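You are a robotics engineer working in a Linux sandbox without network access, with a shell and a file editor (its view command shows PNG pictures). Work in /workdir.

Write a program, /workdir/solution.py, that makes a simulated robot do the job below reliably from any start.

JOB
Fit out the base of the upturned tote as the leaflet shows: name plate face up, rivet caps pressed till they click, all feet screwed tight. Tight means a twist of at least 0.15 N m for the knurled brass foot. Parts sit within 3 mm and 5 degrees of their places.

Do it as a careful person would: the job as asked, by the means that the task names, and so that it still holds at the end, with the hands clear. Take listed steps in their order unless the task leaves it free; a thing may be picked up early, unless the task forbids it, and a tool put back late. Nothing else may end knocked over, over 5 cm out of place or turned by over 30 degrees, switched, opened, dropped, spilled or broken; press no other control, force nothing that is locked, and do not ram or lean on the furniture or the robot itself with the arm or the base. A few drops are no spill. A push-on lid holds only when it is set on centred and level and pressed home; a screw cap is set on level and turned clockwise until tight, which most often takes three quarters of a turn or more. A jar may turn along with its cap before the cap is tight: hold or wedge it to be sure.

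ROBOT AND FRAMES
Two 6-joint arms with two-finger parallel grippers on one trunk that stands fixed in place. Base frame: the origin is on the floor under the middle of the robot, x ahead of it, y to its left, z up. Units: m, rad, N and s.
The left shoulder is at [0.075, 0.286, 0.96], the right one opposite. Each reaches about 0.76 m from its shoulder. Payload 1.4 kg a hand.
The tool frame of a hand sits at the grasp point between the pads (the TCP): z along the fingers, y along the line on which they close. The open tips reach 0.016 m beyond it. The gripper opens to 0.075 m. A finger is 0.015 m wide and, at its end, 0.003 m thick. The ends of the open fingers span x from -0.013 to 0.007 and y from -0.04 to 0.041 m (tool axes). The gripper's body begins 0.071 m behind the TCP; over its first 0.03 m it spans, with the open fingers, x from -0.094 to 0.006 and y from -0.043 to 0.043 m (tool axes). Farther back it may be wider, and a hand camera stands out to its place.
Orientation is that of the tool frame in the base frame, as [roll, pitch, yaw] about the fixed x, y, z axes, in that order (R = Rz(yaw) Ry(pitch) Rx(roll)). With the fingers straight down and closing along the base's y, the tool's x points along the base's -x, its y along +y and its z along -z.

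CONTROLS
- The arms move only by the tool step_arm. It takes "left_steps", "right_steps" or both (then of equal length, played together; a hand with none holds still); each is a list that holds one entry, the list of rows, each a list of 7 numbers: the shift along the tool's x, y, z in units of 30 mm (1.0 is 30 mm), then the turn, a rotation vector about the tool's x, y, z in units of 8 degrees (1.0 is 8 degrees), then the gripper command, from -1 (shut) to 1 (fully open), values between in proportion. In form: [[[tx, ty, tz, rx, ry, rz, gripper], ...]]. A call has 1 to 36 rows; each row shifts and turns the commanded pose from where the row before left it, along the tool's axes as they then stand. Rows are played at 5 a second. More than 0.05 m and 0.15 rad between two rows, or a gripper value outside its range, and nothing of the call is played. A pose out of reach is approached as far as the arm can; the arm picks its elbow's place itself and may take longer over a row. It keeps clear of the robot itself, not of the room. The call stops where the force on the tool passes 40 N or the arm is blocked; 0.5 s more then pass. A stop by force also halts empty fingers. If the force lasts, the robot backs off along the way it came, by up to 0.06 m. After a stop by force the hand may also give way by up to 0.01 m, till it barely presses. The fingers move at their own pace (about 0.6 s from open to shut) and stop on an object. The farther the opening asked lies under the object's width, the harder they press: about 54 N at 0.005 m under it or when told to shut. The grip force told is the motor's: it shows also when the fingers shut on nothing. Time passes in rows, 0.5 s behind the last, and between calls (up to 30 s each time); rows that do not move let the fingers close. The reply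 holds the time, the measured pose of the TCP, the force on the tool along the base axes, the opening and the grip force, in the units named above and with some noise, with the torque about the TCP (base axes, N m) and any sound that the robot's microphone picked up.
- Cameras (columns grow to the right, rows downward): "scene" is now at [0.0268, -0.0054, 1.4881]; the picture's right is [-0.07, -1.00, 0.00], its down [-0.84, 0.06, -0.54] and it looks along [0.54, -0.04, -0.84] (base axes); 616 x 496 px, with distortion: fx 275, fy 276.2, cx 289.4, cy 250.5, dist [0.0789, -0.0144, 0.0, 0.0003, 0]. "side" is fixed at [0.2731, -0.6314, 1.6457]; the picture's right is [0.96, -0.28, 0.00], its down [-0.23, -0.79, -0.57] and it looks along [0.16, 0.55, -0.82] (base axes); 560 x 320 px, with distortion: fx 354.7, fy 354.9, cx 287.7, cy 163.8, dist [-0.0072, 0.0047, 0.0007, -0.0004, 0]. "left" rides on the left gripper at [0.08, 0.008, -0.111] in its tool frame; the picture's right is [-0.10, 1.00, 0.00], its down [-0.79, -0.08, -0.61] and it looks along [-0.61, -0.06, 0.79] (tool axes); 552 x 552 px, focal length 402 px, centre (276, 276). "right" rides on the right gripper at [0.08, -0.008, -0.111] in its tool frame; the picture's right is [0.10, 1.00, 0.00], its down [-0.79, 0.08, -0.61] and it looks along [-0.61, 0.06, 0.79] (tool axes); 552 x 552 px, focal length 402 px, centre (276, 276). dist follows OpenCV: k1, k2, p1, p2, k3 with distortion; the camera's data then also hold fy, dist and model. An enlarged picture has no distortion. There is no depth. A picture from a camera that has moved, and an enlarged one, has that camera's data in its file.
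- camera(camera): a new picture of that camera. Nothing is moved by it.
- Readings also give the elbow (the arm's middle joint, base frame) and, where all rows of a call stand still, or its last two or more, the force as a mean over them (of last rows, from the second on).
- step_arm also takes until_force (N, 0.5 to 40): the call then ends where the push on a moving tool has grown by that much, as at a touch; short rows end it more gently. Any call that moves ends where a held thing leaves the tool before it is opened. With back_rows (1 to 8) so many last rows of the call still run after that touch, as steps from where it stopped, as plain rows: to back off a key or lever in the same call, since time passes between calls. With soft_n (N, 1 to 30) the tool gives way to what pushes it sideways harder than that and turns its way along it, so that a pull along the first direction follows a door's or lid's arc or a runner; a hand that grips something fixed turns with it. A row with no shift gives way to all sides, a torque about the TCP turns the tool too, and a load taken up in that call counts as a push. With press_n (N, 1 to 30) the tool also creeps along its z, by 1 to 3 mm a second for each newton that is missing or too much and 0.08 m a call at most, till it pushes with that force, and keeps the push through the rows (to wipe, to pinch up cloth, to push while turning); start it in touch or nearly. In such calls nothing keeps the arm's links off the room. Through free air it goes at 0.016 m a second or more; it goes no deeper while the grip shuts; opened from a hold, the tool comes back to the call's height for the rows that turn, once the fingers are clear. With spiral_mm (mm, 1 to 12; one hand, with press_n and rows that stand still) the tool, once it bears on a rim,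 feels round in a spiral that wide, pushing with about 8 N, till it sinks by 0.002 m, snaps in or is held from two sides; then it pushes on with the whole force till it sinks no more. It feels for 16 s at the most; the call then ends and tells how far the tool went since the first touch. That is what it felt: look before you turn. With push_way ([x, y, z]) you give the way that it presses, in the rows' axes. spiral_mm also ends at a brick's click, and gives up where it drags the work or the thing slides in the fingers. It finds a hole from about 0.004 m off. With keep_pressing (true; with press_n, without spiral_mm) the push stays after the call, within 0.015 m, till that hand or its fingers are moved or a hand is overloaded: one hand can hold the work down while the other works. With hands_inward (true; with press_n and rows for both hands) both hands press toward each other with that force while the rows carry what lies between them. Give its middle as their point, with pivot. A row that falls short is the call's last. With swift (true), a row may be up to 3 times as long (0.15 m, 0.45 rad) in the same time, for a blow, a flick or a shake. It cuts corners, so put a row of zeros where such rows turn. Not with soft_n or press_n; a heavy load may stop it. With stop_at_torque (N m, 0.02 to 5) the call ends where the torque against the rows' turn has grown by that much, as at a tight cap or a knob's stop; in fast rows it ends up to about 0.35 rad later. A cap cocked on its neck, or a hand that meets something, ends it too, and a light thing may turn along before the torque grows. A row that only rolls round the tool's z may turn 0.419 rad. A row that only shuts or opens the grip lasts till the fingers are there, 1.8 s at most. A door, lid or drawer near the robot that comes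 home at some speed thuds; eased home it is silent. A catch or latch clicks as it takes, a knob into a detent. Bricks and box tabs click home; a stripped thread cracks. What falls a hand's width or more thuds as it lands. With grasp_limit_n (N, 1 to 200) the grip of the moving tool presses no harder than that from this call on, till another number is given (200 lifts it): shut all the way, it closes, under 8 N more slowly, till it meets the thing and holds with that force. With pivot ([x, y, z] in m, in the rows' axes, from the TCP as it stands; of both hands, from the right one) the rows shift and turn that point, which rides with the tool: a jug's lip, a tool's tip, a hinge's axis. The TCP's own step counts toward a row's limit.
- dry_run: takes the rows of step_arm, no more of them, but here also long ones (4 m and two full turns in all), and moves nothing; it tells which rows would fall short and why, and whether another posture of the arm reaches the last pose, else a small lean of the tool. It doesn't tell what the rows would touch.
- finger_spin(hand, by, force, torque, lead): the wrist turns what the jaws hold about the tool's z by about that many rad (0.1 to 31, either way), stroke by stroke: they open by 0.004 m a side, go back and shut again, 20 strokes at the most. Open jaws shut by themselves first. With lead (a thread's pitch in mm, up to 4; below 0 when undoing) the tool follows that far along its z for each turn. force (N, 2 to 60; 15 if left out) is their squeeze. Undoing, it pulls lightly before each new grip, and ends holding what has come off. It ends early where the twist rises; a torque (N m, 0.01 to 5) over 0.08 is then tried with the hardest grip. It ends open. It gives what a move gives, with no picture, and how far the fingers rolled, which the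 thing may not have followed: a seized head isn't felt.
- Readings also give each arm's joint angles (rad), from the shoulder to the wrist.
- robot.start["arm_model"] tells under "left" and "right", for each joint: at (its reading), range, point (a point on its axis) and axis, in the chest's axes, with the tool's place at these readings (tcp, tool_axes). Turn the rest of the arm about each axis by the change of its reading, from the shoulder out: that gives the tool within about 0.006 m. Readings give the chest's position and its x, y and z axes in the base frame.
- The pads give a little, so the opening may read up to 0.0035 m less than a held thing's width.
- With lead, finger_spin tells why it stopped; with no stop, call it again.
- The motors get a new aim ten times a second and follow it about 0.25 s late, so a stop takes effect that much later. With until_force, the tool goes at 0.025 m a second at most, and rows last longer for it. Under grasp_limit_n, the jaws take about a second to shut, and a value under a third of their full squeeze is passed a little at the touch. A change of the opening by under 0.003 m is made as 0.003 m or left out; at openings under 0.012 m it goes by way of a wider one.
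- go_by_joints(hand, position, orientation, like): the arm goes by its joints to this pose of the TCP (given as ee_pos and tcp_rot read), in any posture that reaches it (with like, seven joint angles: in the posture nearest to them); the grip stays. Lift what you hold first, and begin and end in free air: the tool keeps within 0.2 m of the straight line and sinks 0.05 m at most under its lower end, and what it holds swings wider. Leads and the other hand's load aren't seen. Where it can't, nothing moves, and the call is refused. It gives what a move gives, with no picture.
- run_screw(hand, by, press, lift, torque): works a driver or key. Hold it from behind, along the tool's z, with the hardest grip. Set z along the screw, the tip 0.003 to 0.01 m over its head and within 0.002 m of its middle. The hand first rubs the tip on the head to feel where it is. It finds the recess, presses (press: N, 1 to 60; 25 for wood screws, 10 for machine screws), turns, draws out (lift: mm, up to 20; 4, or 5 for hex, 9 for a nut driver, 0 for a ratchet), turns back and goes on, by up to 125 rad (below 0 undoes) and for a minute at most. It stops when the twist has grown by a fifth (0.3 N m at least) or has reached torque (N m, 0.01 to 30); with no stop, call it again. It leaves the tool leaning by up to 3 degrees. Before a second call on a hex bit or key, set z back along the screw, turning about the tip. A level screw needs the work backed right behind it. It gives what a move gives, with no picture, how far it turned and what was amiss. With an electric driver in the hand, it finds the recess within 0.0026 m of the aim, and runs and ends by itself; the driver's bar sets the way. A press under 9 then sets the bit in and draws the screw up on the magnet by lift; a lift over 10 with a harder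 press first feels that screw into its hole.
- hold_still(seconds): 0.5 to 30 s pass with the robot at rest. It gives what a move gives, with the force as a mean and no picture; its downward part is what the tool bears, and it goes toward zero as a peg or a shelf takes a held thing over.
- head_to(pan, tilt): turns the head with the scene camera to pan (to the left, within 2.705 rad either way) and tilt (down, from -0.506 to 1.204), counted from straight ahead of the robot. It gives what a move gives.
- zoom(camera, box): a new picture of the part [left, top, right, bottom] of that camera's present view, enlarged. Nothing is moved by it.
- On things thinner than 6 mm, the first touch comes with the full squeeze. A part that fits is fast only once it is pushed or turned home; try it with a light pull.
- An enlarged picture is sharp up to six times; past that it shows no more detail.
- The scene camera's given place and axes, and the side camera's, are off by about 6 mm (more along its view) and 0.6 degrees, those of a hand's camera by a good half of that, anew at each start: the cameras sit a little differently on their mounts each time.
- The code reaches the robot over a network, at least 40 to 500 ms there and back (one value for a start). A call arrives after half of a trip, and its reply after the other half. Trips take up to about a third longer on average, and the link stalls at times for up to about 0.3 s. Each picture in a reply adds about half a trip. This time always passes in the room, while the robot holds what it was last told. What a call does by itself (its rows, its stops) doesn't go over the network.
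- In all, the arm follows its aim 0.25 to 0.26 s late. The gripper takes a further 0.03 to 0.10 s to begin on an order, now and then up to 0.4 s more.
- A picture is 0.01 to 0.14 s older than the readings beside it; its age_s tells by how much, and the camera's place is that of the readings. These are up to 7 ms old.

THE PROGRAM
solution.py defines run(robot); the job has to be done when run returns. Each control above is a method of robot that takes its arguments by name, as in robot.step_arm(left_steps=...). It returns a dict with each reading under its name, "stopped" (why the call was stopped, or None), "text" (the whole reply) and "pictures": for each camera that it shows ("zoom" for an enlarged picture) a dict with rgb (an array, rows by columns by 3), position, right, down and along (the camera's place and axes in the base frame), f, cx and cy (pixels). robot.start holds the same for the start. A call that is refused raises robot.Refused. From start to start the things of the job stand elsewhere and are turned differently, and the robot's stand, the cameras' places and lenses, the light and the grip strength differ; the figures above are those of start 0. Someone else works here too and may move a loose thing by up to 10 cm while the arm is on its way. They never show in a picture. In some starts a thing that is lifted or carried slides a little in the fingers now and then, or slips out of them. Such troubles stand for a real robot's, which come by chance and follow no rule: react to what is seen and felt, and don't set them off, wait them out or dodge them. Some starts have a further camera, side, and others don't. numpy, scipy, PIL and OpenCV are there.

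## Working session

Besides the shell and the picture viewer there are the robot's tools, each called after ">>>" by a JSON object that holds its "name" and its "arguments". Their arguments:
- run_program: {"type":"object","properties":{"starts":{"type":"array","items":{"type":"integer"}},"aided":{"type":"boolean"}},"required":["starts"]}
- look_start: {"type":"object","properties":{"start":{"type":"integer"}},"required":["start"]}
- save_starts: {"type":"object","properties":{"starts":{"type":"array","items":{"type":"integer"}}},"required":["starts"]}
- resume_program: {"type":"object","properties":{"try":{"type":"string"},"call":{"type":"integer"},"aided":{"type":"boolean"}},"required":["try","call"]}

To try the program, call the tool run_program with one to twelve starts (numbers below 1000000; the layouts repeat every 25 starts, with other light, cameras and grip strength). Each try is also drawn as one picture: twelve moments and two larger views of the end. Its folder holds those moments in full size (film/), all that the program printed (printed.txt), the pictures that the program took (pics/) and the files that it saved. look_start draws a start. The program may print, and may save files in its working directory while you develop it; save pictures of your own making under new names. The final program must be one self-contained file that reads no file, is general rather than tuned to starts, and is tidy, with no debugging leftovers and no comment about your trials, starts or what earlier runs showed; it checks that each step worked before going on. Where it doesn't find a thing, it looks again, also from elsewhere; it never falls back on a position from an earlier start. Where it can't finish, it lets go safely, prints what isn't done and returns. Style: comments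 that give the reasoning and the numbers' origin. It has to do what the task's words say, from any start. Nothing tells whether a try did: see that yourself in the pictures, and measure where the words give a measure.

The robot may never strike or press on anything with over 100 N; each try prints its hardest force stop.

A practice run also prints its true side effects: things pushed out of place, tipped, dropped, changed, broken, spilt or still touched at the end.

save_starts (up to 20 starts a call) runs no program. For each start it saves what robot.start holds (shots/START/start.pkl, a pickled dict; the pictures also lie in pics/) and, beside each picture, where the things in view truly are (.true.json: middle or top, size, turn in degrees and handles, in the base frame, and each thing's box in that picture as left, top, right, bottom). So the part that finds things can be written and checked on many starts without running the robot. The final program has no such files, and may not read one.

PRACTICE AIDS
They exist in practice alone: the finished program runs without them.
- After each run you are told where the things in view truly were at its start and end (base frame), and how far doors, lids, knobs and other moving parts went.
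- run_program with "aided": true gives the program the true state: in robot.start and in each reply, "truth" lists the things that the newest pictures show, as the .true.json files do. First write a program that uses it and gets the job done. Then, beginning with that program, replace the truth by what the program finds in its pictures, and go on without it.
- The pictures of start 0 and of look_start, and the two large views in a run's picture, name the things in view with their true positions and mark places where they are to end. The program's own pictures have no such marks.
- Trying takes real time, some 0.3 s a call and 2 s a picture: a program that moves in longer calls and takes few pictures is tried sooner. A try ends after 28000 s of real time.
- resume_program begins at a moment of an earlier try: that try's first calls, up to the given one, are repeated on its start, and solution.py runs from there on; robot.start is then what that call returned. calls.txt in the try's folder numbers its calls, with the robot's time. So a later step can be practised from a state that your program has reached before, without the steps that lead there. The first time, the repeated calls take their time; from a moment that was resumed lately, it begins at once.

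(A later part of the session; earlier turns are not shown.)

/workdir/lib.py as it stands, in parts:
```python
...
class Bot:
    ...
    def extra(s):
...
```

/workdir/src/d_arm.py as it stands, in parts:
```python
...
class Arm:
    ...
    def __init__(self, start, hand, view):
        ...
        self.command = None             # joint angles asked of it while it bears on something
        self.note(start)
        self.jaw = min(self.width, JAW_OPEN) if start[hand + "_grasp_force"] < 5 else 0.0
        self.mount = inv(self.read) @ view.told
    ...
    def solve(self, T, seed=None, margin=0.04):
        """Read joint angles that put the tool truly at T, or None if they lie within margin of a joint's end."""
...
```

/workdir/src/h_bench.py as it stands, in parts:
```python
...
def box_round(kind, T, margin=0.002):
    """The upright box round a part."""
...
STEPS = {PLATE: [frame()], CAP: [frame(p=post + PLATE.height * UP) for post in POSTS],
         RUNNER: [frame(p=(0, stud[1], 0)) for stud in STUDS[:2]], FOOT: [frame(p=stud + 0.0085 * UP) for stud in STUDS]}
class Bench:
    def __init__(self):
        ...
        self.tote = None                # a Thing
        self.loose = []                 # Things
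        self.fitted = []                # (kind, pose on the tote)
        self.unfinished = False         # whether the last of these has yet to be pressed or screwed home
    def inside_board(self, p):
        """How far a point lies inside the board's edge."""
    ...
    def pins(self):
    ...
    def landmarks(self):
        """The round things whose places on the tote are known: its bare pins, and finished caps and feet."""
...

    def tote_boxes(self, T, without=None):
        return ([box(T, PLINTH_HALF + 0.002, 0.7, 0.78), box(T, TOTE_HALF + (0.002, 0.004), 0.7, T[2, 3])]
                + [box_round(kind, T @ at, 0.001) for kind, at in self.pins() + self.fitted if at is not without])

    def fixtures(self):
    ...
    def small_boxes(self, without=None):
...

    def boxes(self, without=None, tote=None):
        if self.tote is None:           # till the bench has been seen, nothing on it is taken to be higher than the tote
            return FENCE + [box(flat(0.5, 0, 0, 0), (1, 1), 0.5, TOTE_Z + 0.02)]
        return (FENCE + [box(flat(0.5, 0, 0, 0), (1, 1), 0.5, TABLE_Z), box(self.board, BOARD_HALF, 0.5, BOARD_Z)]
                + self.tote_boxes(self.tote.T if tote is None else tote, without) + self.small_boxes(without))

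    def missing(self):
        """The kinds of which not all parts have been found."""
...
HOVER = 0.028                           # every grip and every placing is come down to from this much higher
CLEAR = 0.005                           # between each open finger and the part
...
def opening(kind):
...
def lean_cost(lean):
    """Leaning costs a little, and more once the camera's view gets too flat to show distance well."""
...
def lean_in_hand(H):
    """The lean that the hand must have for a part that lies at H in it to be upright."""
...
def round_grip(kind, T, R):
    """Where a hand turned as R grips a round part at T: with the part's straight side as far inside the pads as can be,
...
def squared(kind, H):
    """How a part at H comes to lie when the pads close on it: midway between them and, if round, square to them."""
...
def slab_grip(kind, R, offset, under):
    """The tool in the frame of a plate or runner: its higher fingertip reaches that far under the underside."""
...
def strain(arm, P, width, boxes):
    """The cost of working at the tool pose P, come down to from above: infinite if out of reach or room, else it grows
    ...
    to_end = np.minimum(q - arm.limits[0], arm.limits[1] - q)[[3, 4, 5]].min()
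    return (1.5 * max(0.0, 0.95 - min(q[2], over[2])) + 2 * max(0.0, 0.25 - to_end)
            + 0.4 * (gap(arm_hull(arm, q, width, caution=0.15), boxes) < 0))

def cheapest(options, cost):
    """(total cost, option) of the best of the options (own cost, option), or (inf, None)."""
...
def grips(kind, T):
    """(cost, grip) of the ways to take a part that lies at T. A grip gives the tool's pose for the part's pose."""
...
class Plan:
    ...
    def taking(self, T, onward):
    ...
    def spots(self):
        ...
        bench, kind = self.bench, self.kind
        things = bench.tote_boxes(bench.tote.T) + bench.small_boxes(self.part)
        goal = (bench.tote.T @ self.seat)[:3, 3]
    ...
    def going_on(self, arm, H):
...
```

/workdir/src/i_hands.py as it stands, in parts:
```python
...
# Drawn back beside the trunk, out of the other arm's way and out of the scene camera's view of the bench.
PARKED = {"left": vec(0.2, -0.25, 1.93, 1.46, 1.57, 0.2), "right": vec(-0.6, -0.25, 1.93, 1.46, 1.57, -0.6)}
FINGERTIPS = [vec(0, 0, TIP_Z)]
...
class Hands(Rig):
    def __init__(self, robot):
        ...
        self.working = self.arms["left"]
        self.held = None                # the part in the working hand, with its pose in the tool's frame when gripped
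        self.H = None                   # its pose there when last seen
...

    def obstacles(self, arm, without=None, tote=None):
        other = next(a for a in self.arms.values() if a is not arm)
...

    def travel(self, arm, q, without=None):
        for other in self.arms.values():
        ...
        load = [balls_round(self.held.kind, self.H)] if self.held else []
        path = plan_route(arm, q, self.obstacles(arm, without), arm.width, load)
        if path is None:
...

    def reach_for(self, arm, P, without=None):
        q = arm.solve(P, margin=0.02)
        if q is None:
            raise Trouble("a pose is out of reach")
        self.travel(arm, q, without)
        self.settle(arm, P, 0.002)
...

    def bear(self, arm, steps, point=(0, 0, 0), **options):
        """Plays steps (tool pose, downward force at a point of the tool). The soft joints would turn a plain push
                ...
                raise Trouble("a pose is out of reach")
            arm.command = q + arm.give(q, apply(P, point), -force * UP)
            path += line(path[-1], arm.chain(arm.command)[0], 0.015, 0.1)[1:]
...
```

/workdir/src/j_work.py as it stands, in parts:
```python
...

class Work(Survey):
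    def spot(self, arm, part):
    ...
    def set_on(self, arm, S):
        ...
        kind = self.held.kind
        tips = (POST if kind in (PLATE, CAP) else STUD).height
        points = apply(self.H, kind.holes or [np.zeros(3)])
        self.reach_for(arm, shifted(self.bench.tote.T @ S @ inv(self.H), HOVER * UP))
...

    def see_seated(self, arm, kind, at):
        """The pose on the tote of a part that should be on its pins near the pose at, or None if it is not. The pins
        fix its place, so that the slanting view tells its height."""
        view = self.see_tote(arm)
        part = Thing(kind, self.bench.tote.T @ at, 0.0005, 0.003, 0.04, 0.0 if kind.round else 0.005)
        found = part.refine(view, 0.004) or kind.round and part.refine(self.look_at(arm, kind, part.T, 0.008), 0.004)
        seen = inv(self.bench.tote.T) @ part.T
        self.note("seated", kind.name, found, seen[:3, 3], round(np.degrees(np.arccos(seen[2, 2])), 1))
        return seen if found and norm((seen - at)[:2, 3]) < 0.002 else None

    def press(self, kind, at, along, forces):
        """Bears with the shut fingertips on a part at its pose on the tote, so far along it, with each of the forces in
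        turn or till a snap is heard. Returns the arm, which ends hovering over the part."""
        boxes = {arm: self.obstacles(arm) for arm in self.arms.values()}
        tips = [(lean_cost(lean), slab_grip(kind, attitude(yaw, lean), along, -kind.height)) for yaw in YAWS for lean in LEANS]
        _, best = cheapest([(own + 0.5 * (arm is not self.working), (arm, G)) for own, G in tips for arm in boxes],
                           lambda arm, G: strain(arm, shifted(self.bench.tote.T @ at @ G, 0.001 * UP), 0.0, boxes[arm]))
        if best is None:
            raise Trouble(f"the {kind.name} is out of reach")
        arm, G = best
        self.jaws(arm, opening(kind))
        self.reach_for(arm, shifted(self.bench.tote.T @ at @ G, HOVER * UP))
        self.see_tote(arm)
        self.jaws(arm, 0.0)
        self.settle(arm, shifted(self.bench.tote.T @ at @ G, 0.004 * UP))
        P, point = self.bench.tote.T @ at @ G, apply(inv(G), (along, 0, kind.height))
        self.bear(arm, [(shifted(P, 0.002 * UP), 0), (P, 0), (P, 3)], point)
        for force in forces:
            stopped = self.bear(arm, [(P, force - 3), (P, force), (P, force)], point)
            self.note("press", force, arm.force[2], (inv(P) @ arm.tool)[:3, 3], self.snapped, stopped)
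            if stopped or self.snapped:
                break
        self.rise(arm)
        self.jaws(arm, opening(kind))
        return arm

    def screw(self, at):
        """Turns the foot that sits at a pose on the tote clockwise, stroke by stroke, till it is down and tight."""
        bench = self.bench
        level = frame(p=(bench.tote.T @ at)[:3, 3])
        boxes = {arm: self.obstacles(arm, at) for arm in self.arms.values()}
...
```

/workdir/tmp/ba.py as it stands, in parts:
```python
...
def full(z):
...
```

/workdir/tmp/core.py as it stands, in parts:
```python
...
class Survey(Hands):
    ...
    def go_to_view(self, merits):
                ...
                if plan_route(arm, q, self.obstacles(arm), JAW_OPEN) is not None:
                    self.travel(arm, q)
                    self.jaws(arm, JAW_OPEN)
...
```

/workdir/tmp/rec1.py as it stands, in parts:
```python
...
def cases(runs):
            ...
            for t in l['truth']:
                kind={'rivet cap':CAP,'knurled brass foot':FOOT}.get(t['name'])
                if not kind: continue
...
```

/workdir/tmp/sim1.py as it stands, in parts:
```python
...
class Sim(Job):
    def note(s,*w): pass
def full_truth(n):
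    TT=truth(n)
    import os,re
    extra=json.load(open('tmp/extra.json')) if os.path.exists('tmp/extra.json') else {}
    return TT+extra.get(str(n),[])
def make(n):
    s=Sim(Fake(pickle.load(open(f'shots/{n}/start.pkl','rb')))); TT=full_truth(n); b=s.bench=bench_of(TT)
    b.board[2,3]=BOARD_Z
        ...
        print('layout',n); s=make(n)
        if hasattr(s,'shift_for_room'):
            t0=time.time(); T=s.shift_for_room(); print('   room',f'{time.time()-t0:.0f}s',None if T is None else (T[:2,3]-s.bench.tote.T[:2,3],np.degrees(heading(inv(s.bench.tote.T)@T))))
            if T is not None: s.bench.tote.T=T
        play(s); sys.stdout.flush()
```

View /workdir/runs/030_start7/film.png

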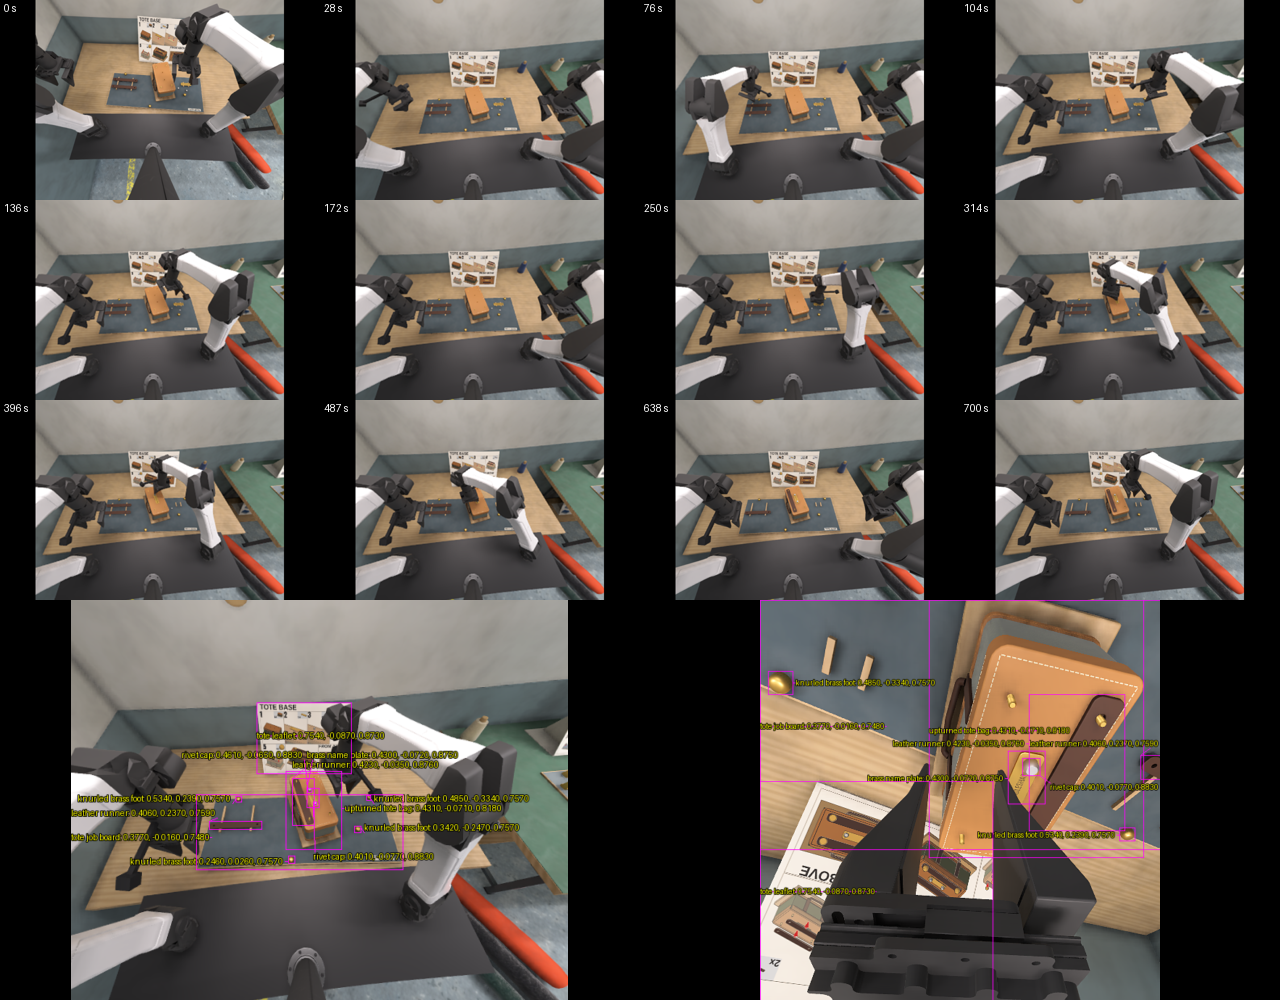

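```bash
cd /workdir; python3 - <<'E'
def sub(p,*pairs):
    s=open(p).read()
    for a,b in pairs:
        assert s.count(a)==1,(p,a,s.count(a))
        s=s.replace(a,b)
    open(p,'w').write(s)
sub('src/d_arm.py',("""        self.note(start)
""","""        self.setbacks = []              # tool poses at which something went wrong
        self.note(start)
"""))
sub('src/h_bench.py',
("""    def tote_boxes(self, T, without=None):
        return ([box(T, PLINTH_HALF + 0.002, 0.7, 0.78), box(T, TOTE_HALF + (0.002, 0.004), 0.7, T[2, 3])]
                + [box_round(kind, T @ at, 0.001) for kind, at in self.pins() + self.fitted if at is not without])
""","""    def tote_boxes(self, T, fitted):
        return ([box(T, PLINTH_HALF + 0.002, 0.7, 0.78), box(T, TOTE_HALF + (0.002, 0.004), 0.7, T[2, 3])]
                + [box_round(kind, T @ at, 0.001) for kind, at in self.pins() + fitted])
"""),
("""    def boxes(self, without=None, tote=None):
""","""    def boxes(self, without=None):
        \"\"\"Everything that is in a hand's way but for one thing: a loose part, a pose of a fitted one, or the tote.\"\"\"
"""),
("""        return (FENCE + [box(flat(0.5, 0, 0, 0), (1, 1), 0.5, TABLE_Z), box(self.board, BOARD_HALF, 0.5, BOARD_Z)]
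                + self.tote_boxes(self.tote.T if tote is None else tote, without) + self.small_boxes(without))
""","""        return (FENCE + [box(flat(0.5, 0, 0, 0), (1, 1), 0.5, TABLE_Z), box(self.board, BOARD_HALF, 0.5, BOARD_Z)]
                + self.tote_boxes(self.tote.T, [entry for entry in self.fitted if entry[1] is not without]) * tote
                + self.small_boxes(without))
"""),
("""        self.loose = []                 # Things
""","""        self.reserved = []              # boxes round the place that the tote is to be moved to
        self.loose = []                 # Things
"""),
("things = bench.tote_boxes(bench.tote.T) + bench.small_boxes(self.part)","things = bench.tote_boxes(bench.tote.T, []) + bench.reserved + bench.small_boxes(self.part)"),
("""    return (1.5 * max(0.0, 0.95 - min(q[2], over[2])) + 2 * max(0.0, 0.25 - to_end)
""","""    setbacks = sum(norm(unnudge(inv(P) @ other) / np.repeat((0.08, 0.5), 3)) < 1 for other in arm.setbacks)
    return (1.5 * max(0.0, 0.95 - min(q[2], over[2])) + 2 * max(0.0, 0.25 - to_end) + 0.7 * setbacks
"""),
("""    with a nearly straight elbow, a joint near its end, and things close by. The fingertips may brush what is below.\"\"\"""",
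"""    with a nearly straight elbow, a joint near its end, earlier setbacks there, and things close by. The fingertips may
    brush what is below.\"\"\""""))
sub('src/h_bench.py',("""    def boxes(self, without=None):
        \"\"\"Everything that is in a hand's way but for one thing: a loose part, a pose of a fitted one, or the tote.\"\"\"
""","""    def boxes(self, without=None, tote=True):
        \"\"\"What is in a hand's way. One part may be left out: a loose one, or a fitted one by its pose.\"\"\"
"""))
sub('src/i_hands.py',
('PARKED = {"left": vec(0.2, -0.25, 1.93, 1.46, 1.57, 0.2)','PARKED = {"left": vec(0.6, -0.25, 1.93, 1.46, 1.57, 0.6)'),
("def obstacles(self, arm, without=None, tote=None):","def obstacles(self, arm, without=None, tote=True):"),
("""    def travel(self, arm, q, without=None):""","""    def travel(self, arm, q):"""),
("self.obstacles(arm, without), arm.width, load)","self.obstacles(arm), arm.width, load)"),
("""    def reach_for(self, arm, P, without=None):
        q =""","""    def reach_for(self, arm, P):
        self.aim = arm, P
        q ="""),
("self.travel(arm, q, without)","self.travel(arm, q)"),
("""        self.held = None                # the part""","""        self.aim = None                 # the arm and tool pose last reached for
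        self.held = None                # the part"""),
("def bear(self, arm, steps, point=(0, 0, 0), **options):","def bear(self, arm, steps, point=(0, 0, 0), pull=(0, 0, 0), **options):"),
("apply(P, point), -force * UP)","apply(P, point), pull - force * UP)"))
s=open('src/j_work.py').read()
a=s.index("    def see_seated("); b=s.index("    def screw(")
s=s[:a]+'''    def see_seated(self, arm, kind, at):
        """The pose on the tote of a part that should be on its pins near the pose at, or None if it is not. The pins
        fix its place, so that the slanting view tells its height."""
        view = self.see_tote(arm)
        part = Thing(kind, self.bench.tote.T @ at, 0.0005, 0.003, 0.03, 0.0 if kind.round else 0.005)
        found = part.refine(view, 0.004) or kind.round and part.refine(self.look_at(arm, kind, part.T, 0.008), 0.004)
        seen = inv(self.bench.tote.T) @ part.T
        self.note("seated", kind.name, found, seen[:3, 3], round(np.degrees(np.arccos(min(1, seen[2, 2]))), 1))
        on_pins = apply(seen, kind.holes or [np.zeros(3)])[:, 2].max() < pin_tips(kind) - 0.002
        return seen if found and on_pins and norm((seen - at)[:2, 3]) < 0.0025 else None

    def stance(self, pose, width, lean=0.0):
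        """The arm and attitude that serve best for the tool's pose(attitude), leaning about as much as is asked."""
        boxes = {arm: self.obstacles(arm) for arm in self.arms.values()}
        _, best = cheapest([(lean_cost(other - lean) + 0.3 * (arm is not self.working), (arm, attitude(yaw, other)))
                            for yaw in YAWS for other in LEANS for arm in boxes],
                           lambda arm, R: strain(arm, pose(R), width, boxes[arm]))
        if best is None:
            raise Trouble("a place on the tote is out of reach")
        return best

    def press(self, at):
        """Bears with the shut fingertips on the cap at a pose on the tote, harder and harder till it is heard to snap.
        It takes up to 25 N, and the robot stops by itself at 40 N."""
        def pose(R):
            return shifted(slab_grip(CAP, R, 0.0, -CAP.height), (self.bench.tote.T @ at)[:3, 3])

        arm, R = self.stance(lambda R: shifted(pose(R), 0.001 * UP), 0.0)
        self.jaws(arm, opening(CAP))
        self.reach_for(arm, shifted(pose(R), HOVER * UP))
        self.see_tote(arm)
        self.jaws(arm, 0.0)
        P = pose(R)
        self.settle(arm, shifted(P, 0.004 * UP))
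        point = apply(inv(P) @ self.bench.tote.T @ at, CAP.height * UP)
        self.bear(arm, [(shifted(P, 0.002 * UP), 0), (P, 0), (P, 3)], point)
        for force in (12, 19, 26, 33):
            stopped = self.bear(arm, [(P, force - 3), (P, force), (P, force)], point)
            self.note("press", force, arm.force[2], (inv(P) @ arm.tool)[:3, 3], self.snapped, stopped)
            if stopped or self.snapped:
                break
        self.rise(arm)
        self.jaws(arm, opening(CAP))

    def swing(self, at, goal):
        """Lifts one end of the tote just off the board by the stud at a pose on it, and carries that stud to the point
        goal. The tote is too heavy to slide or to lift whole; an end takes about 15 N. The force is built up from what
        is missing to a point that runs a little ahead, at about the arm's own stiffness, so that nothing jumps."""
        def pose(R):
            return round_grip(STUD, self.bench.tote.T @ at, R)

        arm, R = self.stance(pose, opening(STUD), rad(20))      # leaning leaves the wrist room to give
        self.jaws(arm, opening(STUD))
        self.reach_for(arm, shifted(pose(R), HOVER * UP))
        way = goal - (self.bench.tote.T @ at)[:3, 3]
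        self.see_tote(arm)
        self.settle(arm, pose(R), 0.001)
        self.jaws(arm, 0.0, grasp_limit_n=50)
        if not self.gripping(arm, STUD):
            raise Trouble("the stud is not in the hand")
        start, point, pull = arm.tool, FINGERTIPS[0], 8 * UP
        for _ in range(35):
            gone = apply(arm.tool, point) - apply(start, point)
            left = (way - gone) * (1, 1, 0)
            self.note("swing", gone, pull / 1000, arm.force / 1000)
            if norm(left) < 0.003 or norm(pull[:2]) > 13 or pull[2] > 23:
                break
            step = left * min(1.0, 0.004 / norm(left)) * (gone[2] > 0.002 or pull[2] > 15)
            lag = step if norm(pull[:2]) == 0 else ahead - gone * (1, 1, 0)
            ahead = gone * (1, 1, 0) + step
            pull = pull + 250 * lag + 300 * (0.005 - gone[2]) * UP
            if self.bear(arm, [(shifted(start, ahead + 0.003 * UP), 0)], point, pull):
                break
        for share in (0.6, 0.3, 0.0):
            self.bear(arm, [(shifted(start, gone * (1, 1, 0)), 0)], point, share * pull[2] * UP)
        self.ease_off(arm)
        self.jaws(arm, opening(STUD))
        self.rise(arm)

'''+s[b:]
s=s.replace("""        tips = (POST if kind in (PLATE, CAP) else STUD).height
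        points""","""        tips = pin_tips(kind)
        points""")
s=s.replace("""class Work(Survey):""","""def pin_tips(kind):
    return (POST if kind in (PLATE, CAP) else STUD).height


class Work(Survey):""")
open('src/j_work.py','w').write(s)
E
cat > src/k_job.py <<'E'


# ---------------------------------------------------------------------------------------------------------------
# The job
# ---------------------------------------------------------------------------------------------------------------
ALL_FITTED = [(kind, seat) for kind, seats in STEPS.items() for seat in seats]
TOTE_SHIFT = 0.037                      # with its scatter, this keeps the tote within the 5 cm that it may be out of place


class Job(Work):
    def __init__(self, robot):
        super().__init__(robot)
        self.home = None                # where the tote stood at first
        self.roomy = False              # whether all that is left to do is known to be within reach

    def reach(self, p):
        return min(norm((p - arm.base)[:2]) for arm in self.arms.values())

    def hardest_first(self, seats):
        return sorted(seats, key=lambda seat: -self.reach((self.bench.tote.T @ seat)[:3, 3]))

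    def plan(self, part, seat=None):
        seat = self.hardest_first(STEPS[part.kind])[-1] if seat is None else seat
        return Plan({arm: self.obstacles(arm, part) for arm in self.arms.values()}, self.bench, part, seat)

    def close_to_tote(self):
        return [part for part in self.bench.loose
                if part.kind.round and (np.abs(apply(inv(self.bench.tote.T), part.middle)[:2]) < TOTE_HALF + 0.16).all()]

    def take_costs(self, part, totes):
        """The cost of the best grip on a part, for each of some lists of boxes that the tote may fill."""
        best, width = np.full(len(totes), np.inf), opening(part.kind)
        boxes = {arm: self.obstacles(arm, part, tote=False) for arm in self.arms.values()}
        for (own, grip), arm in itertools.product(sorted(grips(part.kind, part.T), key=lambda entry: entry[0]), boxes):
            cost = own + strain(arm, grip(part.T), width, boxes[arm]) if own < best.max() else np.inf
            if cost < best.max():
                q = arm.solve(grip(part.T))
                tight, roomy = (arm_hull(arm, q, width, caution=caution) for caution in (0.09, 0.2))
                best = np.array([old if old <= cost or gap(tight, tote) < 0 else min(old, cost + 0.4 * (gap(roomy, tote) < 0))
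                                 for old, tote in zip(best, totes)])
        return best

    def place_for_tote(self):
        """Where the tote should stand for its studs and the parts round it to be within reach. A part can be taken
        in its turn, or be set aside before or after the tote is moved."""
        bench = self.bench
        places = [bench.tote.T] + [shifted(self.home, TOTE_SHIFT * rot_z(way)[:, 0]) @ frame(rot_z(turn))
                                   for way in rad([90, 135, 180, 225, 270]) for turn in rad([0, -15, 15])]
        fixed = bench.fixtures() + [box_round(part.kind, part.T) for part in bench.loose if not part.kind.round]
        rim = np.array([(x, y, BOARD_Z - TOTE_Z) for x in np.linspace(-1, 1, 15) * PLINTH_HALF[0]
                        for y in np.linspace(-1, 1, 9) * PLINTH_HALF[1]])
        places = places[:1] + [T for T in places[1:] if bench.inside_board(T[:3, 3]) > 0.07
                               and gap(np.c_[apply(T, rim), np.full(len(rim), 0.012)], fixed) > 0]
        # Strokes get short from 0.55 m on, and there are none beyond 0.61 m.
        costs = np.array([sum((max(0.0, self.reach(p) - 0.55) / 0.025) ** 2 for p in apply(T, STUDS))
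                          + (T is not places[0]) * (3 + 3 * abs(heading(inv(places[0]) @ T))) for T in places])
        totes = [bench.tote_boxes(T, fitted) for fitted in (bench.fitted, ALL_FITTED) for T in places]
        for part in self.close_to_tote():
            early, late = self.take_costs(part, totes).reshape(2, -1)
            costs += np.minimum(2 * np.minimum(late, np.minimum(early, early[0]) + 0.4), 20)
        self.note("places", costs.round(1).tolist())
        return places[int(costs.argmin())]

    def set_aside(self, goal):
        """Moves the parts to free spots that would be harder to take once the tote stands at goal with all fitted."""
        bench = self.bench
        for part in self.close_to_tote():
            for _ in range(3):
                now, later = self.take_costs(part, [bench.tote_boxes(bench.tote.T, bench.fitted), bench.tote_boxes(goal, ALL_FITTED)])
                plan = self.plan(part)
                way = plan.taking(part.T, plan.resting)[1] if later > now + 0.4 else None
                self.note("aside", part.kind.name, part.T[:3, 3], round(now, 2), round(later, 2), bool(way))
                if way is None:
                    break
                self.pick(way[0], part, way[1])
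                if self.held:
                    self.lay_off()
                    break

    def lay_off(self):
        _, S = self.plan(self.held).resting(self.working, self.H)
        if S is None:
            raise Trouble(f"there is no place to set the {self.held.kind.name} down")
        self.put_down(self.working, S)

    def walk_tote(self, goal):
        """Brings each end of the tote to its place in turn. The other end stays or is dragged behind."""
        bench = self.bench
        ends = [vec(way * PLINTH_HALF[0], 0, 0) for way in (1, -1)]
        for _ in range(4):
            T = bench.tote.T
            misses = apply(goal, ends) - apply(T, ends)
            self.note("walk", misses)
            studs = [at for kind, at in bench.landmarks() if kind is STUD and norm(misses[int(at[0, 3] < 0)]) > 0.008]
            if not studs:
                return
            # The leading end, and there the leading stud: lifting by that one balances the pull, which would tip the tote.
            at = max(studs, key=lambda at: (T[:3, :3] @ (at[:3, 3] * (1, 3, 0)) + 3 * misses[int(at[0, 3] < 0)]) @ misses[int(at[0, 3] < 0)])
            lifted, resting = ends[::1 if at[0, 3] > 0 else -1]
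            along = (apply(goal, lifted) - apply(T, resting)) * lifted[0]
            after = flat(*apply(goal, lifted), np.arctan2(along[1], along[0])) @ frame(p=-lifted)
            at = shifted(at, RUNNER.height * UP * any(kind is RUNNER for kind, _ in bench.fitted))
            self.swing(at, (after @ at)[:3, 3])
            self.find_tote(self.overview())

    def make_room(self):
        self.home = self.bench.tote.T if self.home is None else self.home
        goal = self.place_for_tote()
        self.note("room", (goal - self.bench.tote.T)[:2, 3], round(np.degrees(heading(inv(self.bench.tote.T) @ goal))))
        self.bench.reserved = self.bench.tote_boxes(goal, [])
        self.set_aside(goal)
        if norm((goal - self.bench.tote.T)[:2, 3]) > 0.01:
            self.walk_tote(goal)
            self.set_aside(self.bench.tote.T)
        self.roomy = True

    def choose(self, kind, seat):
        """The arm, the loose part and the grip that serve a seat best."""
        plans = [self.plan(part, seat) for part in self.bench.loose if part.kind is kind]
        ways = [(*plan.taking(plan.part.T, plan.seating), plan.part) for plan in plans]
        if all(way[0] > Plan.DETOUR + 1 for way in ways):
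            ways += [(*plan.taking(plan.part.T, plan.going_on), plan.part) for plan in plans]
        cost, way, part = min(ways, key=lambda way: way[0], default=(np.inf, None, None))
        if way is None:
            self.roomy = False
            raise Trouble(f"no {kind.name} is within reach")
        self.note("choose", kind.name, part.T[:3, 3], way[0].hand, round(cost, 2), round(np.degrees(lean_in_hand(inv(way[1](part.T)) @ part.T))))
        return way[0], part, way[1]

    def bring(self, kind, seat):
        """Gets a part onto the pins of a seat."""
        for _ in range(8):
            self.pick(*self.choose(kind, seat))
            if not self.held:
                continue
            arm = self.working
            cost, (to_seat, S) = self.plan(self.held, seat).going_on(arm, self.H)
            self.note("going on", round(cost, 2), to_seat, round(np.degrees(lean_in_hand(self.H))))
            if S is None:
                raise Trouble(f"the {kind.name} cannot be brought on as it is held")
            if not to_seat:
                self.put_down(arm, S)
                continue
            self.snapped = False
            self.set_on(arm, S)
            self.release(arm)
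            self.bench.fitted.append((kind, seat))
            self.bench.unfinished = True
            return self.rise(arm)
        raise Trouble(f"no {kind.name} gets to its seat")

    def finish(self, kind, seat):
        """Checks that a part is on the pins of its seat, and presses or screws it home."""
        bench = self.bench
        for presses in range(4):
            at = self.see_seated(self.working, kind, seat)
            if at is None:
                raise Trouble(f"the {kind.name} is not on its pins")
            # A cap stands 2 mm proud before it snaps. One that has borne the full force twice may have done so unheard.
            if kind is not CAP or self.snapped or presses >= 2 and at[2, 3] < seat[2, 3] + 0.001:
                break
            self.press(shifted(seat, 0.0015 * UP))
        else:
            raise Trouble("the cap does not snap")
        if kind is FOOT:
            self.screw(bench.fitted[-1][1])
            bench.fitted[-1] = kind, frame(p=(*seat[:2, 3], RUNNER.height))
        bench.unfinished = False

    def get_clear(self):
        """Leaves the working hand empty and over the work."""
        arm = self.working
        self.ease_off(arm)
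        if not self.held or not self.gripping(arm, self.held.kind):
            self.held = None
            self.jaws(arm, min(JAW_OPEN, arm.width + 2 * CLEAR * (arm.squeeze > 5)))
        if gap(arm_hull(arm, arm.q, arm.width), self.obstacles(arm)) < 0.015:
            self.rise(arm)
        if self.held:
            self.lay_off()

    def check_seat(self, kind, seat):
        """Looks whether a part sits on the pins of a seat, as it may after a slip."""
        bench = self.bench
        if not bench.unfinished:
            bench.fitted.append((kind, seat))
            bench.unfinished = True
        arm, _ = self.go_to_view(self.merits(kind, bench.tote.T @ seat)[0])
        if arm is None or self.see_seated(arm, kind, seat) is None:
            bench.fitted.pop()
            bench.unfinished = False

    def fit(self, kind, seat):
        """Fits one part. After a trouble the hand is cleared and everything is looked at anew. Returns whether it is done."""
        bench = self.bench
        for attempt in range(8):
            try:
                if attempt:
                    self.get_clear()
                    self.find_tote(self.overview())
                    if bench.unfinished or kind in bench.missing():
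                        self.check_seat(kind, seat)
                if bench.missing():
                    self.roomy = False
                    self.search()
                if not bench.unfinished:
                    if not self.roomy:
                        self.make_room()
                    self.bring(kind, seat)
                self.finish(kind, seat)
                return True
            except (Trouble, self.robot.Refused) as trouble:
                print(f"Fitting a {kind.name}: {trouble}.")
                if self.aim:
                    self.aim[0].setbacks.append(self.aim[1])
                self.aim = None
        return False
E
python3 - <<'E'
p='/workdir/tmp/sim1.py'; s=open(p).read()
s=s.replace("""    def note(s,*w): pass
""","""    def note(s,*w):
        if w[0] in ('room','aside','places'): print('  ',*w)
    def pick(s,arm,part,grip):
        s.working=arm; s.H=squared(part.kind,inv(grip(part.T))@part.T); s.held=part; s.bench.loose.remove(part)
    def put_down(s,arm,S):
        part,s.held=s.held,None; part.T=tipped(part.kind,S); s.bench.loose.append(part); print('   put at',part.T[:2,3])
    def walk_tote(s,goal): s.bench.tote.T=goal
""")
a=s.index("        if hasattr(s,'shift_for_room'):"); b=s.index("        play(s); sys")
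s=s[:a]+"        t0=time.time(); s.make_room(); print('   room time',round(time.time()-t0))\n"+s[b:]
open(p,'w').write(s)
import json
json.dump({"1":[dict(name='rivet cap',centre=[0.597,-0.007,0.754],yaw=0,tilt=0)],"4":[dict(name='rivet cap',centre=[0.554,-0.006,0.754],yaw=0,tilt=0)]},open('/workdir/tmp/extra.json','w'))
E
python3 tools/build.py; export OMP_NUM_THREADS=1 OPENBLAS_NUM_THREADS=1; (python3 tmp/sim1.py 0 1 2 3 4 > tmp/o1.txt 2>&1 &) ; timeout 570 python3 tmp/sim1.py 5 6 7 8 9 10 11 > tmp/o2.txt 2>&1; cat tmp/o1.txt tmp/o2.txt | cut -c1-170
```

```text
layout 0
   places [18.8, 14.7, 9.6, 9.2, 9.9, 9.1, 11.1, 16.3, 15.1, 17.9]
   room [-0.026 -0.026] -15
   aside foot [ 0.333 -0.077  0.749] 0.0 0.08 False
   aside foot [ 0.317 -0.142  0.745] 0.03 0.13 False
   aside foot [ 0.475 -0.211  0.749] 0.0 0.16 False
   aside cap [ 0.503 -0.25   0.749] 0.0 0.0 False
   aside foot [0.303 0.128 0.756] 0.0 0.0 False
   aside foot [ 0.333 -0.077  0.749] 0.08 0.08 False
   aside foot [ 0.317 -0.142  0.745] 0.13 0.13 False
   aside foot [ 0.475 -0.211  0.749] 0.16 0.16 False
   aside cap [ 0.503 -0.25   0.749] 0.0 0.0 False
   room time 21
   plate 1s r [ 0.54 -0.34] tilt 0 grip 0.0 lean 25 seat 0.3
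   cap 5s r [ 0.5  -0.25] tilt 0 grip 0.0 lean 30 seat 0.2
   cap 1s r [ 0.5  -0.44] tilt 0 grip 0.0 lean -5 seat 0.0
   runner 5s l [0.5  0.17] tilt 0 grip 0.0 lean 35 seat 0.5
   runner 5s l [0.57 0.16] tilt 0 grip 0.3 lean 40 seat 1.4
   foot 16s r [ 0.33 -0.08] tilt 0 grip 0.0 lean 40 seat 0.6 | stroke 2.6 lean 40 by 60
   foot 11s r [ 0.48 -0.21] tilt 0 grip 0.0 lean 35 seat 0.3 | stroke 2.0 lean 40 by 80
   foot 6s r [ 0.32 -0.14] tilt 32 grip 0.0 lean -7 seat 0.0 | stroke 1.1 lean 15 by 150
   foot 31s l [0.3  0.13] tilt 180 grip 0.0 lean 150 DOWN 4.7 | r [0.36 0.07] tilt 92 grip 0.0 lean -47 seat 1.1 | stroke 1.0 lean 5 by 150
layout 1
   places [40.0, 5.2, 6.9, 7.1, 7.5, 10.4, 8.8, 26.5]
   room [-0.037  0.   ] 0
   aside foot [ 0.585 -0.091  0.749] inf 0.41 False
   aside foot [ 0.418 -0.277  0.749] 0.0 0.0 False
   aside cap [ 0.597 -0.007  0.749] inf 0.7 False
   aside foot [ 0.585 -0.091  0.749] 0.41 0.41 False
   aside foot [ 0.418 -0.277  0.749] 0.0 0.0 False
   aside cap [ 0.597 -0.007  0.749] 0.7 0.7 False
   room time 19
   plate 0s r [ 0.52 -0.31] tilt 0 grip 0.0 lean 10 seat 0.2
   cap 2s r [ 0.48 -0.41] tilt 0 grip 0.0 lean -0 seat 0.0
   cap 2s l [ 0.6  -0.01] tilt 0 grip 0.3 lean 35 seat 0.3
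   runner 6s l [0.54 0.19] tilt 0 grip 0.0 lean 35 seat 0.7
   runner 1s l [0.47 0.19] tilt 0 grip 0.0 lean 30 seat 0.3
   foot 12s l [0.37 0.24] tilt 0 grip 0.0 lean 25 seat 0.1 | stroke 1.4 lean 30 by 100
   foot 5s r [ 0.42 -0.28] tilt 0 grip 0.0 lean -0 seat 0.0 | stroke 1.1 lean 10 by 150
   foot 6s r [ 0.58 -0.09] tilt 0 grip 0.2 lean 30 seat 0.2 | stroke 1.0 lean 5 by 150
   foot 3s l [0.6  0.25] tilt 0 grip 0.0 lean 35 seat 0.4 | stroke 1.0 lean 0 by 150
layout 2
   places [20.4, 23.4, 6.0, 24.1, 24.1, 24.9, 24.8, 25.0]
   room [-0.037  0.   ] -15
   aside foot [ 0.647 -0.082  0.74 ] inf 0.79 False
   aside foot [ 0.368 -0.228  0.749] 0.0 0.16 False
   aside cap [ 0.617 -0.237  0.749] 0.19 0.13 False
   aside foot [ 0.647 -0.082  0.74 ] 0.79 0.79 False
   aside foot [0.351 0.236 0.749] 0.0 0.0 False
   aside foot [ 0.368 -0.228  0.749] 0.16 0.16 False
   aside cap [ 0.617 -0.237  0.749] 0.13 0.13 False
   room time 19
   plate 0s r [ 0.55 -0.3 ] tilt 0 grip 0.0 lean 15 seat 0.2
   cap 3s r [ 0.48 -0.37] tilt 0 grip 0.0 lean -10 seat 0.1
   cap 1s r [ 0.62 -0.24] tilt 0 grip 0.0 lean 25 seat 0.1
   runner 50s l [0.49 0.2 ] tilt 0 grip 0.0 lean -0 DOWN 2.4 | r [0.38 0.13] tilt 0 grip 0.0 lean 30 seat 0.2
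   runner 1s l [0.55 0.2 ] tilt 0 grip 0.0 lean 30 seat 0.3
   foot 11s l [0.35 0.24] tilt 0 grip 0.0 lean 30 seat 0.2 | stroke 1.7 lean 35 by 80
   foot 7s r [ 0.36 -0.37] tilt 0 grip 0.0 lean -20 seat 0.1 | stroke 1.2 lean 25 by 140
   foot 4s r [ 0.37 -0.23] tilt 0 grip 0.0 lean -15 seat 0.1 | stroke 1.1 lean 10 by 150
   foot 2s r [ 0.65 -0.08] tilt 0 grip 0.3 lean 40 seat 0.5 | stroke 1.0 lean 0 by 150
layout 3
   places [40.0, 26.0, 25.5, 44.7, 26.1, 25.4, 44.5, 43.8]
   room [-0.026 -0.026] -15
   aside foot [0.369 0.101 0.749] 0.0 0.0 False
   aside foot [0.641 0.024 0.74 ] inf inf False
   aside foot [ 0.611 -0.103  0.749] inf 0.41 False
   aside cap [ 0.356 -0.127  0.749] 0.0 inf True
   put at [ 0.415 -0.24 ]
   aside foot [0.369 0.101 0.749] 0.0 0.0 False
   aside foot [0.641 0.024 0.74 ] inf inf False
   aside foot [ 0.457 -0.32   0.749] 0.0 0.0 False
   aside foot [ 0.611 -0.103  0.749] 0.41 0.41 False
   aside cap [ 0.533 -0.307  0.749] 0.0 0.0 False
   aside cap [ 0.415 -0.24   0.749] 0.0 0.0 False
   room time 53
   plate 1s r [ 0.55 -0.24] tilt 0 grip 0.0 lean 30 seat 0.3
   cap 4s r [ 0.53 -0.31] tilt 0 grip 0.0 lean 25 seat 0.1
   cap 0s r [ 0.42 -0.24] tilt 0 grip 0.0 lean -0 seat 0.0
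   runner 51s l [0.49 0.26] tilt 0 grip 0.0 lean -25 seat 1.3
   runner 1s l [0.55 0.26] tilt 0 grip 0.0 lean 30 seat 0.3
   foot 10s l [0.37 0.1 ] tilt 0 grip 0.0 lean 30 seat 0.2 | stroke 1.7 lean 35 by 80
   foot 7s r [ 0.46 -0.32] tilt 0 grip 0.0 lean 25 seat 0.2 | stroke 1.2 lean 25 by 140
   foot 4s r [ 0.61 -0.1 ] tilt 0 grip 0.1 lean 35 seat 0.3 | stroke 1.1 lean 10 by 150
   foot 3s NO GRIP
layout 5
   places [20.4, 23.4, 24.2, 25.0, 23.4, 24.2, 24.2, 23.7, 25.0, 6.1]
   room [-0.026 -0.026] 15
   aside foot [0.304 0.047 0.749] 0.0 0.0 False
   aside foot [0.549 0.015 0.745] 0.19 0.19 False
   aside foot [ 0.24  -0.13   0.749] inf 0.56 False
   aside foot [ 0.27  -0.287  0.749] 0.0 inf True
   put at [ 0.268 -0.021]
   aside foot [0.549 0.015 0.745] 0.19 0.19 False
   aside foot [ 0.24  -0.13   0.749] 0.72 0.72 False
   aside cap [ 0.314 -0.414  0.749] 0.0 0.0 False
   aside foot [ 0.268 -0.021  0.749] 0.0 0.0 False
   room time 29
   plate 0s r [ 0.46 -0.33] tilt 0 grip 0.0 lean 30 seat 0.3
   cap 0s r [ 0.31 -0.41] tilt 0 grip 0.0 lean -0 seat 0.0
   cap 0s r [ 0.46 -0.43] tilt 0 grip 0.0 lean -0 seat 0.0
   runner 7s r [0.41 0.17] tilt 0 grip 0.0 lean 30 seat 0.3
   runner 5s r [0.47 0.17] tilt 0 grip 0.1 lean 35 seat 0.4
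   foot 5s r [0.3  0.05] tilt 0 grip 0.0 lean -0 seat 0.0 | stroke 1.0 lean 5 by 150
   foot 5s r [ 0.27 -0.02] tilt 0 grip 0.0 lean -0 seat 0.0 | stroke 1.0 lean 5 by 150
   foot 5s r [ 0.24 -0.13] tilt 0 grip 0.4 lean -15 seat 0.1 | stroke 1.0 lean 0 by 150
   foot 9s l [0.55 0.02] tilt 31 grip 0.0 lean 61 DOWN 2.3 | r [ 0.3  -0.02] tilt 0 grip 0.0 lean -0 seat 0.0 | stroke 1.0 lean 0 by 150
layout 6
   places [3.1, 3.4, 4.2, 4.4, 3.6, 6.4, 4.3, 4.9]
   room [0. 0.] 0
   aside foot [0.3   0.144 0.749] 0.0 0.0 False
   aside foot [ 0.549 -0.019  0.749] 1.54 1.54 False
   aside cap [ 0.277 -0.255  0.749] 0.0 0.0 False
   room time 7
   plate 0s r [ 0.46 -0.3 ] tilt 0 grip 0.0 lean 5 seat 0.1
   cap 0s r [ 0.28 -0.26] tilt 0 grip 0.0 lean -0 seat 0.0
   cap 0s r [ 0.37 -0.36] tilt 0 grip 0.0 lean -0 seat 0.0
   runner 4s l [0.44 0.21] tilt 0 grip 0.0 lean 30 seat 0.6
   runner 1s l [0.5 0.2] tilt 0 grip 0.0 lean 30 seat 0.3
   foot 14s l [0.3  0.14] tilt 0 grip 0.0 lean 20 seat 0.1 | stroke 1.3 lean 30 by 120
   foot 4s l [0.29 0.27] tilt 0 grip 0.0 lean -0 seat 0.0 | stroke 1.1 lean 10 by 150
   foot 4s r [ 0.29 -0.36] tilt 0 grip 0.0 lean -0 seat 0.0 | stroke 1.0 lean 5 by 150
   foot 3s r [ 0.55 -0.02] tilt 0 grip 1.1 lean -15 seat 0.1 | stroke 1.0 lean 0 by 150
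layout 7
   places [0.2, 3.8, 3.9, 3.8, 3.8, 4.6, 3.8, 3.2, 4.7, 4.0, 4.0, 4.8, 5.4, 4.2, 4.8, 5.7]
   room [0. 0.] 0
   aside foot [0.246 0.026 0.749] 0.0 0.0 False
   aside foot [ 0.342 -0.246  0.749] 0.0 0.0 False
   aside cap [ 0.4   -0.202  0.749] 0.1 0.1 False
   aside cap [ 0.378 -0.265  0.749] 0.0 0.0 False
   room time 19
   plate 0s r [ 0.43 -0.27] tilt 0 grip 0.0 lean 5 seat 0.2
   cap 2s r [ 0.38 -0.26] tilt 0 grip 0.0 lean -0 seat 0.0
   cap 1s r [ 0.4 -0.2] tilt 0 grip 0.0 lean -10 seat 0.1
   runner 3s l [0.41 0.24] tilt 0 grip 0.0 lean 30 seat 0.3
   runner 5s l [0.47 0.23] tilt 0 grip 0.0 lean 30 seat 1.0
   foot 14s r [0.25 0.03] tilt 0 grip 0.0 lean 30 seat 0.2 | stroke 1.6 lean 35 by 100
   foot 10s r [ 0.48 -0.33] tilt 0 grip 0.0 lean 25 seat 0.1 | stroke 1.4 lean 30 by 100
   foot 1s l [0.53 0.24] tilt 0 grip 0.0 lean -0 seat 0.0 | stroke 1.0 lean 0 by 150
   foot 1s r [ 0.34 -0.25] tilt 0 grip 0.0 lean -0 seat 0.0 | stroke 1.0 lean 0 by 150
layout 8
   places [5.6, 15.0, 5.7, 7.7, 4.0, 4.2, 5.4, 4.4, 5.7, 7.2, 9.6]
   room [-0.037  0.   ] 0
   aside foot [ 0.615 -0.399  0.749] 0.16 0.16 False
   aside foot [0.361 0.099 0.749] 0.0 0.0 False
   aside foot [ 0.615 -0.399  0.749] 0.16 0.16 False
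   room time 4
   plate 1s r [ 0.56 -0.36] tilt 0 grip 0.2 lean 20 seat 0.3
   cap 4s r [ 0.36 -0.45] tilt 0 grip 0.0 lean 25 seat 0.1
   cap 0s r [ 0.48 -0.42] tilt 0 grip 0.0 lean -0 seat 0.0
   runner 6s l [0.5  0.14] tilt 0 grip 0.0 lean 40 seat 0.6
   runner 4s l [0.56 0.14] tilt 0 grip 0.0 lean 35 seat 0.7
   foot 14s r [0.36 0.1 ] tilt 0 grip 0.0 lean 35 seat 0.3 | stroke 2.1 lean 40 by 80
   foot 9s r [ 0.38 -0.4 ] tilt 0 grip 0.0 lean 25 seat 0.1 | stroke 1.5 lean 35 by 100
   foot 6s r [ 0.62 -0.4 ] tilt 0 grip 0.0 lean 25 seat 0.1 | stroke 1.2 lean 25 by 140
   foot 4s l [0.38 0.22] tilt 0 grip 0.0 lean 35 seat 0.3 | stroke 1.0 lean 0 by 150
layout 9
   places [25.0, 25.5, 26.3, 27.0, 26.4, 27.1, 29.7, 31.1]
   room [0. 0.] 0
   aside foot [ 0.585 -0.01   0.746] inf inf False
   aside foot [ 0.418 -0.272  0.749] 0.56 0.56 False
   aside foot [ 0.561 -0.229  0.749] 0.93 0.93 False
   aside cap [ 0.598 -0.101  0.75 ] 0.99 0.99 False
   aside cap [ 0.444 -0.376  0.749] 0.0 0.0 False
   room time 20
   plate 0s r [ 0.49 -0.34] tilt 0 grip 0.0 lean 10 seat 0.2
   cap 2s r [ 0.44 -0.38] tilt 0 grip 0.0 lean -0 seat 0.0
   cap 9s r [ 0.6 -0.1] tilt 180 grip 0.5 lean -145 DOWN 4.7 | r [ 0.38 -0.39] tilt 92 grip 0.0 lean 77 DOWN 2.8 | r [ 0.38 -0.39] tilt 0 grip 0.0 lean -0 seat 0.0
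   runner 10s l [0.45 0.16] tilt 0 grip 0.0 lean 35 seat 1.2
   runner 1s l [0.52 0.16] tilt 0 grip 0.0 lean 30 seat 0.3
   foot 9s l [0.39 0.25] tilt 0 grip 0.0 lean 30 seat 0.2 | stroke 1.4 lean 30 by 100
   foot 6s r [ 0.56 -0.23] tilt 0 grip 0.5 lean -0 seat 0.0 | stroke 1.1 lean 10 by 150
   foot 4s r [ 0.42 -0.27] tilt 0 grip 0.0 lean -30 seat 0.3 | stroke 1.0 lean 5 by 150
   foot 1s NO GRIP
layout 10
   places [21.3, 6.3, 7.3, 5.7, 24.1, 25.4, 6.5, 24.1]
   room [-0.037  0.   ] 15
   aside foot [0.52  0.035 0.749] 0.59 0.1 False
   aside foot [ 0.544 -0.09   0.74 ] inf 0.68 False
   aside foot [ 0.266 -0.193  0.749] 0.0 0.1 False
   aside cap [ 0.203 -0.222  0.75 ] 0.05 0.05 False
   aside foot [0.52  0.035 0.749] 0.1 0.1 False
   aside foot [ 0.544 -0.09   0.74 ] 0.68 0.68 False
   aside foot [ 0.266 -0.193  0.749] 0.1 0.1 False
   aside cap [ 0.203 -0.222  0.75 ] 0.05 0.05 False
   room time 22
   plate 0s r [ 0.45 -0.3 ] tilt 0 grip 0.0 lean -5 seat 0.1
   cap 2s r [ 0.47 -0.39] tilt 0 grip 0.0 lean -0 seat 0.0
   cap 25s r [ 0.2  -0.22] tilt 180 grip 0.4 lean 155 DOWN 4.7 | r [ 0.4  -0.38] tilt 92 grip 0.0 lean 67 DOWN 2.5 | r [ 0.4  -0.38] tilt 0 grip 0.0 lean -0 seat 0.0
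   runner 2s l [0.39 0.2 ] tilt 0 grip 0.0 lean 30 seat 0.3
   runner 1s l [0.45 0.2 ] tilt 0 grip 0.0 lean 30 seat 0.3
   foot 6s l [0.34 0.28] tilt 0 grip 0.0 lean -0 seat 0.0 | stroke 1.0 lean 5 by 150
   foot 6s r [ 0.27 -0.19] tilt 0 grip 0.0 lean -10 seat 0.1 | stroke 1.0 lean 0 by 150
   foot 4s l [0.52 0.04] tilt 0 grip 0.0 lean 20 seat 0.1 | stroke 1.0 lean 0 by 150
   foot 3s r [ 0.54 -0.09] tilt 0 grip 0.7 lean -5 seat 0.0 | stroke 1.0 lean 0 by 150
layout 11
   places [0.3, 3.3, 3.3, 4.0, 4.0, 3.3, 4.0, 4.0, 4.0]
   room [0. 0.] 0
   aside foot [0.391 0.111 0.749] 0.0 0.0 False
   aside foot [ 0.6   -0.374  0.749] 0.13 0.13 False
   aside cap [ 0.309 -0.366  0.74 ] 0.0 0.0 False
   room time 3
   plate 0s r [ 0.56 -0.37] tilt 0 grip 0.1 lean 25 seat 0.4
   cap 3s r [ 0.31 -0.37] tilt 0 grip 0.0 lean -10 seat 0.1
   cap 1s r [ 0.55 -0.48] tilt 0 grip 0.0 lean -10 seat 0.1
   runner 47s l [0.49 0.13] tilt 0 grip 0.0 lean -0 DOWN 2.5 | r [ 0.36 -0.07] tilt 0 grip 0.0 lean 30 seat 0.3
   runner 5s l [0.56 0.13] tilt 0 grip 0.0 lean 45 seat 1.8
   foot 12s r [0.39 0.11] tilt 0 grip 0.0 lean 30 seat 0.2 | stroke 1.7 lean 35 by 80
   foot 8s r [ 0.46 -0.47] tilt 0 grip 0.0 lean -15 seat 0.1 | stroke 1.2 lean 30 by 140
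   foot 6s r [ 0.6  -0.37] tilt 0 grip 0.0 lean 25 seat 0.1 | stroke 1.2 lean 25 by 140
   foot 4s r [0.41 0.19] tilt 0 grip 0.1 lean 35 seat 0.3 | stroke 1.0 lean 0 by 150
```

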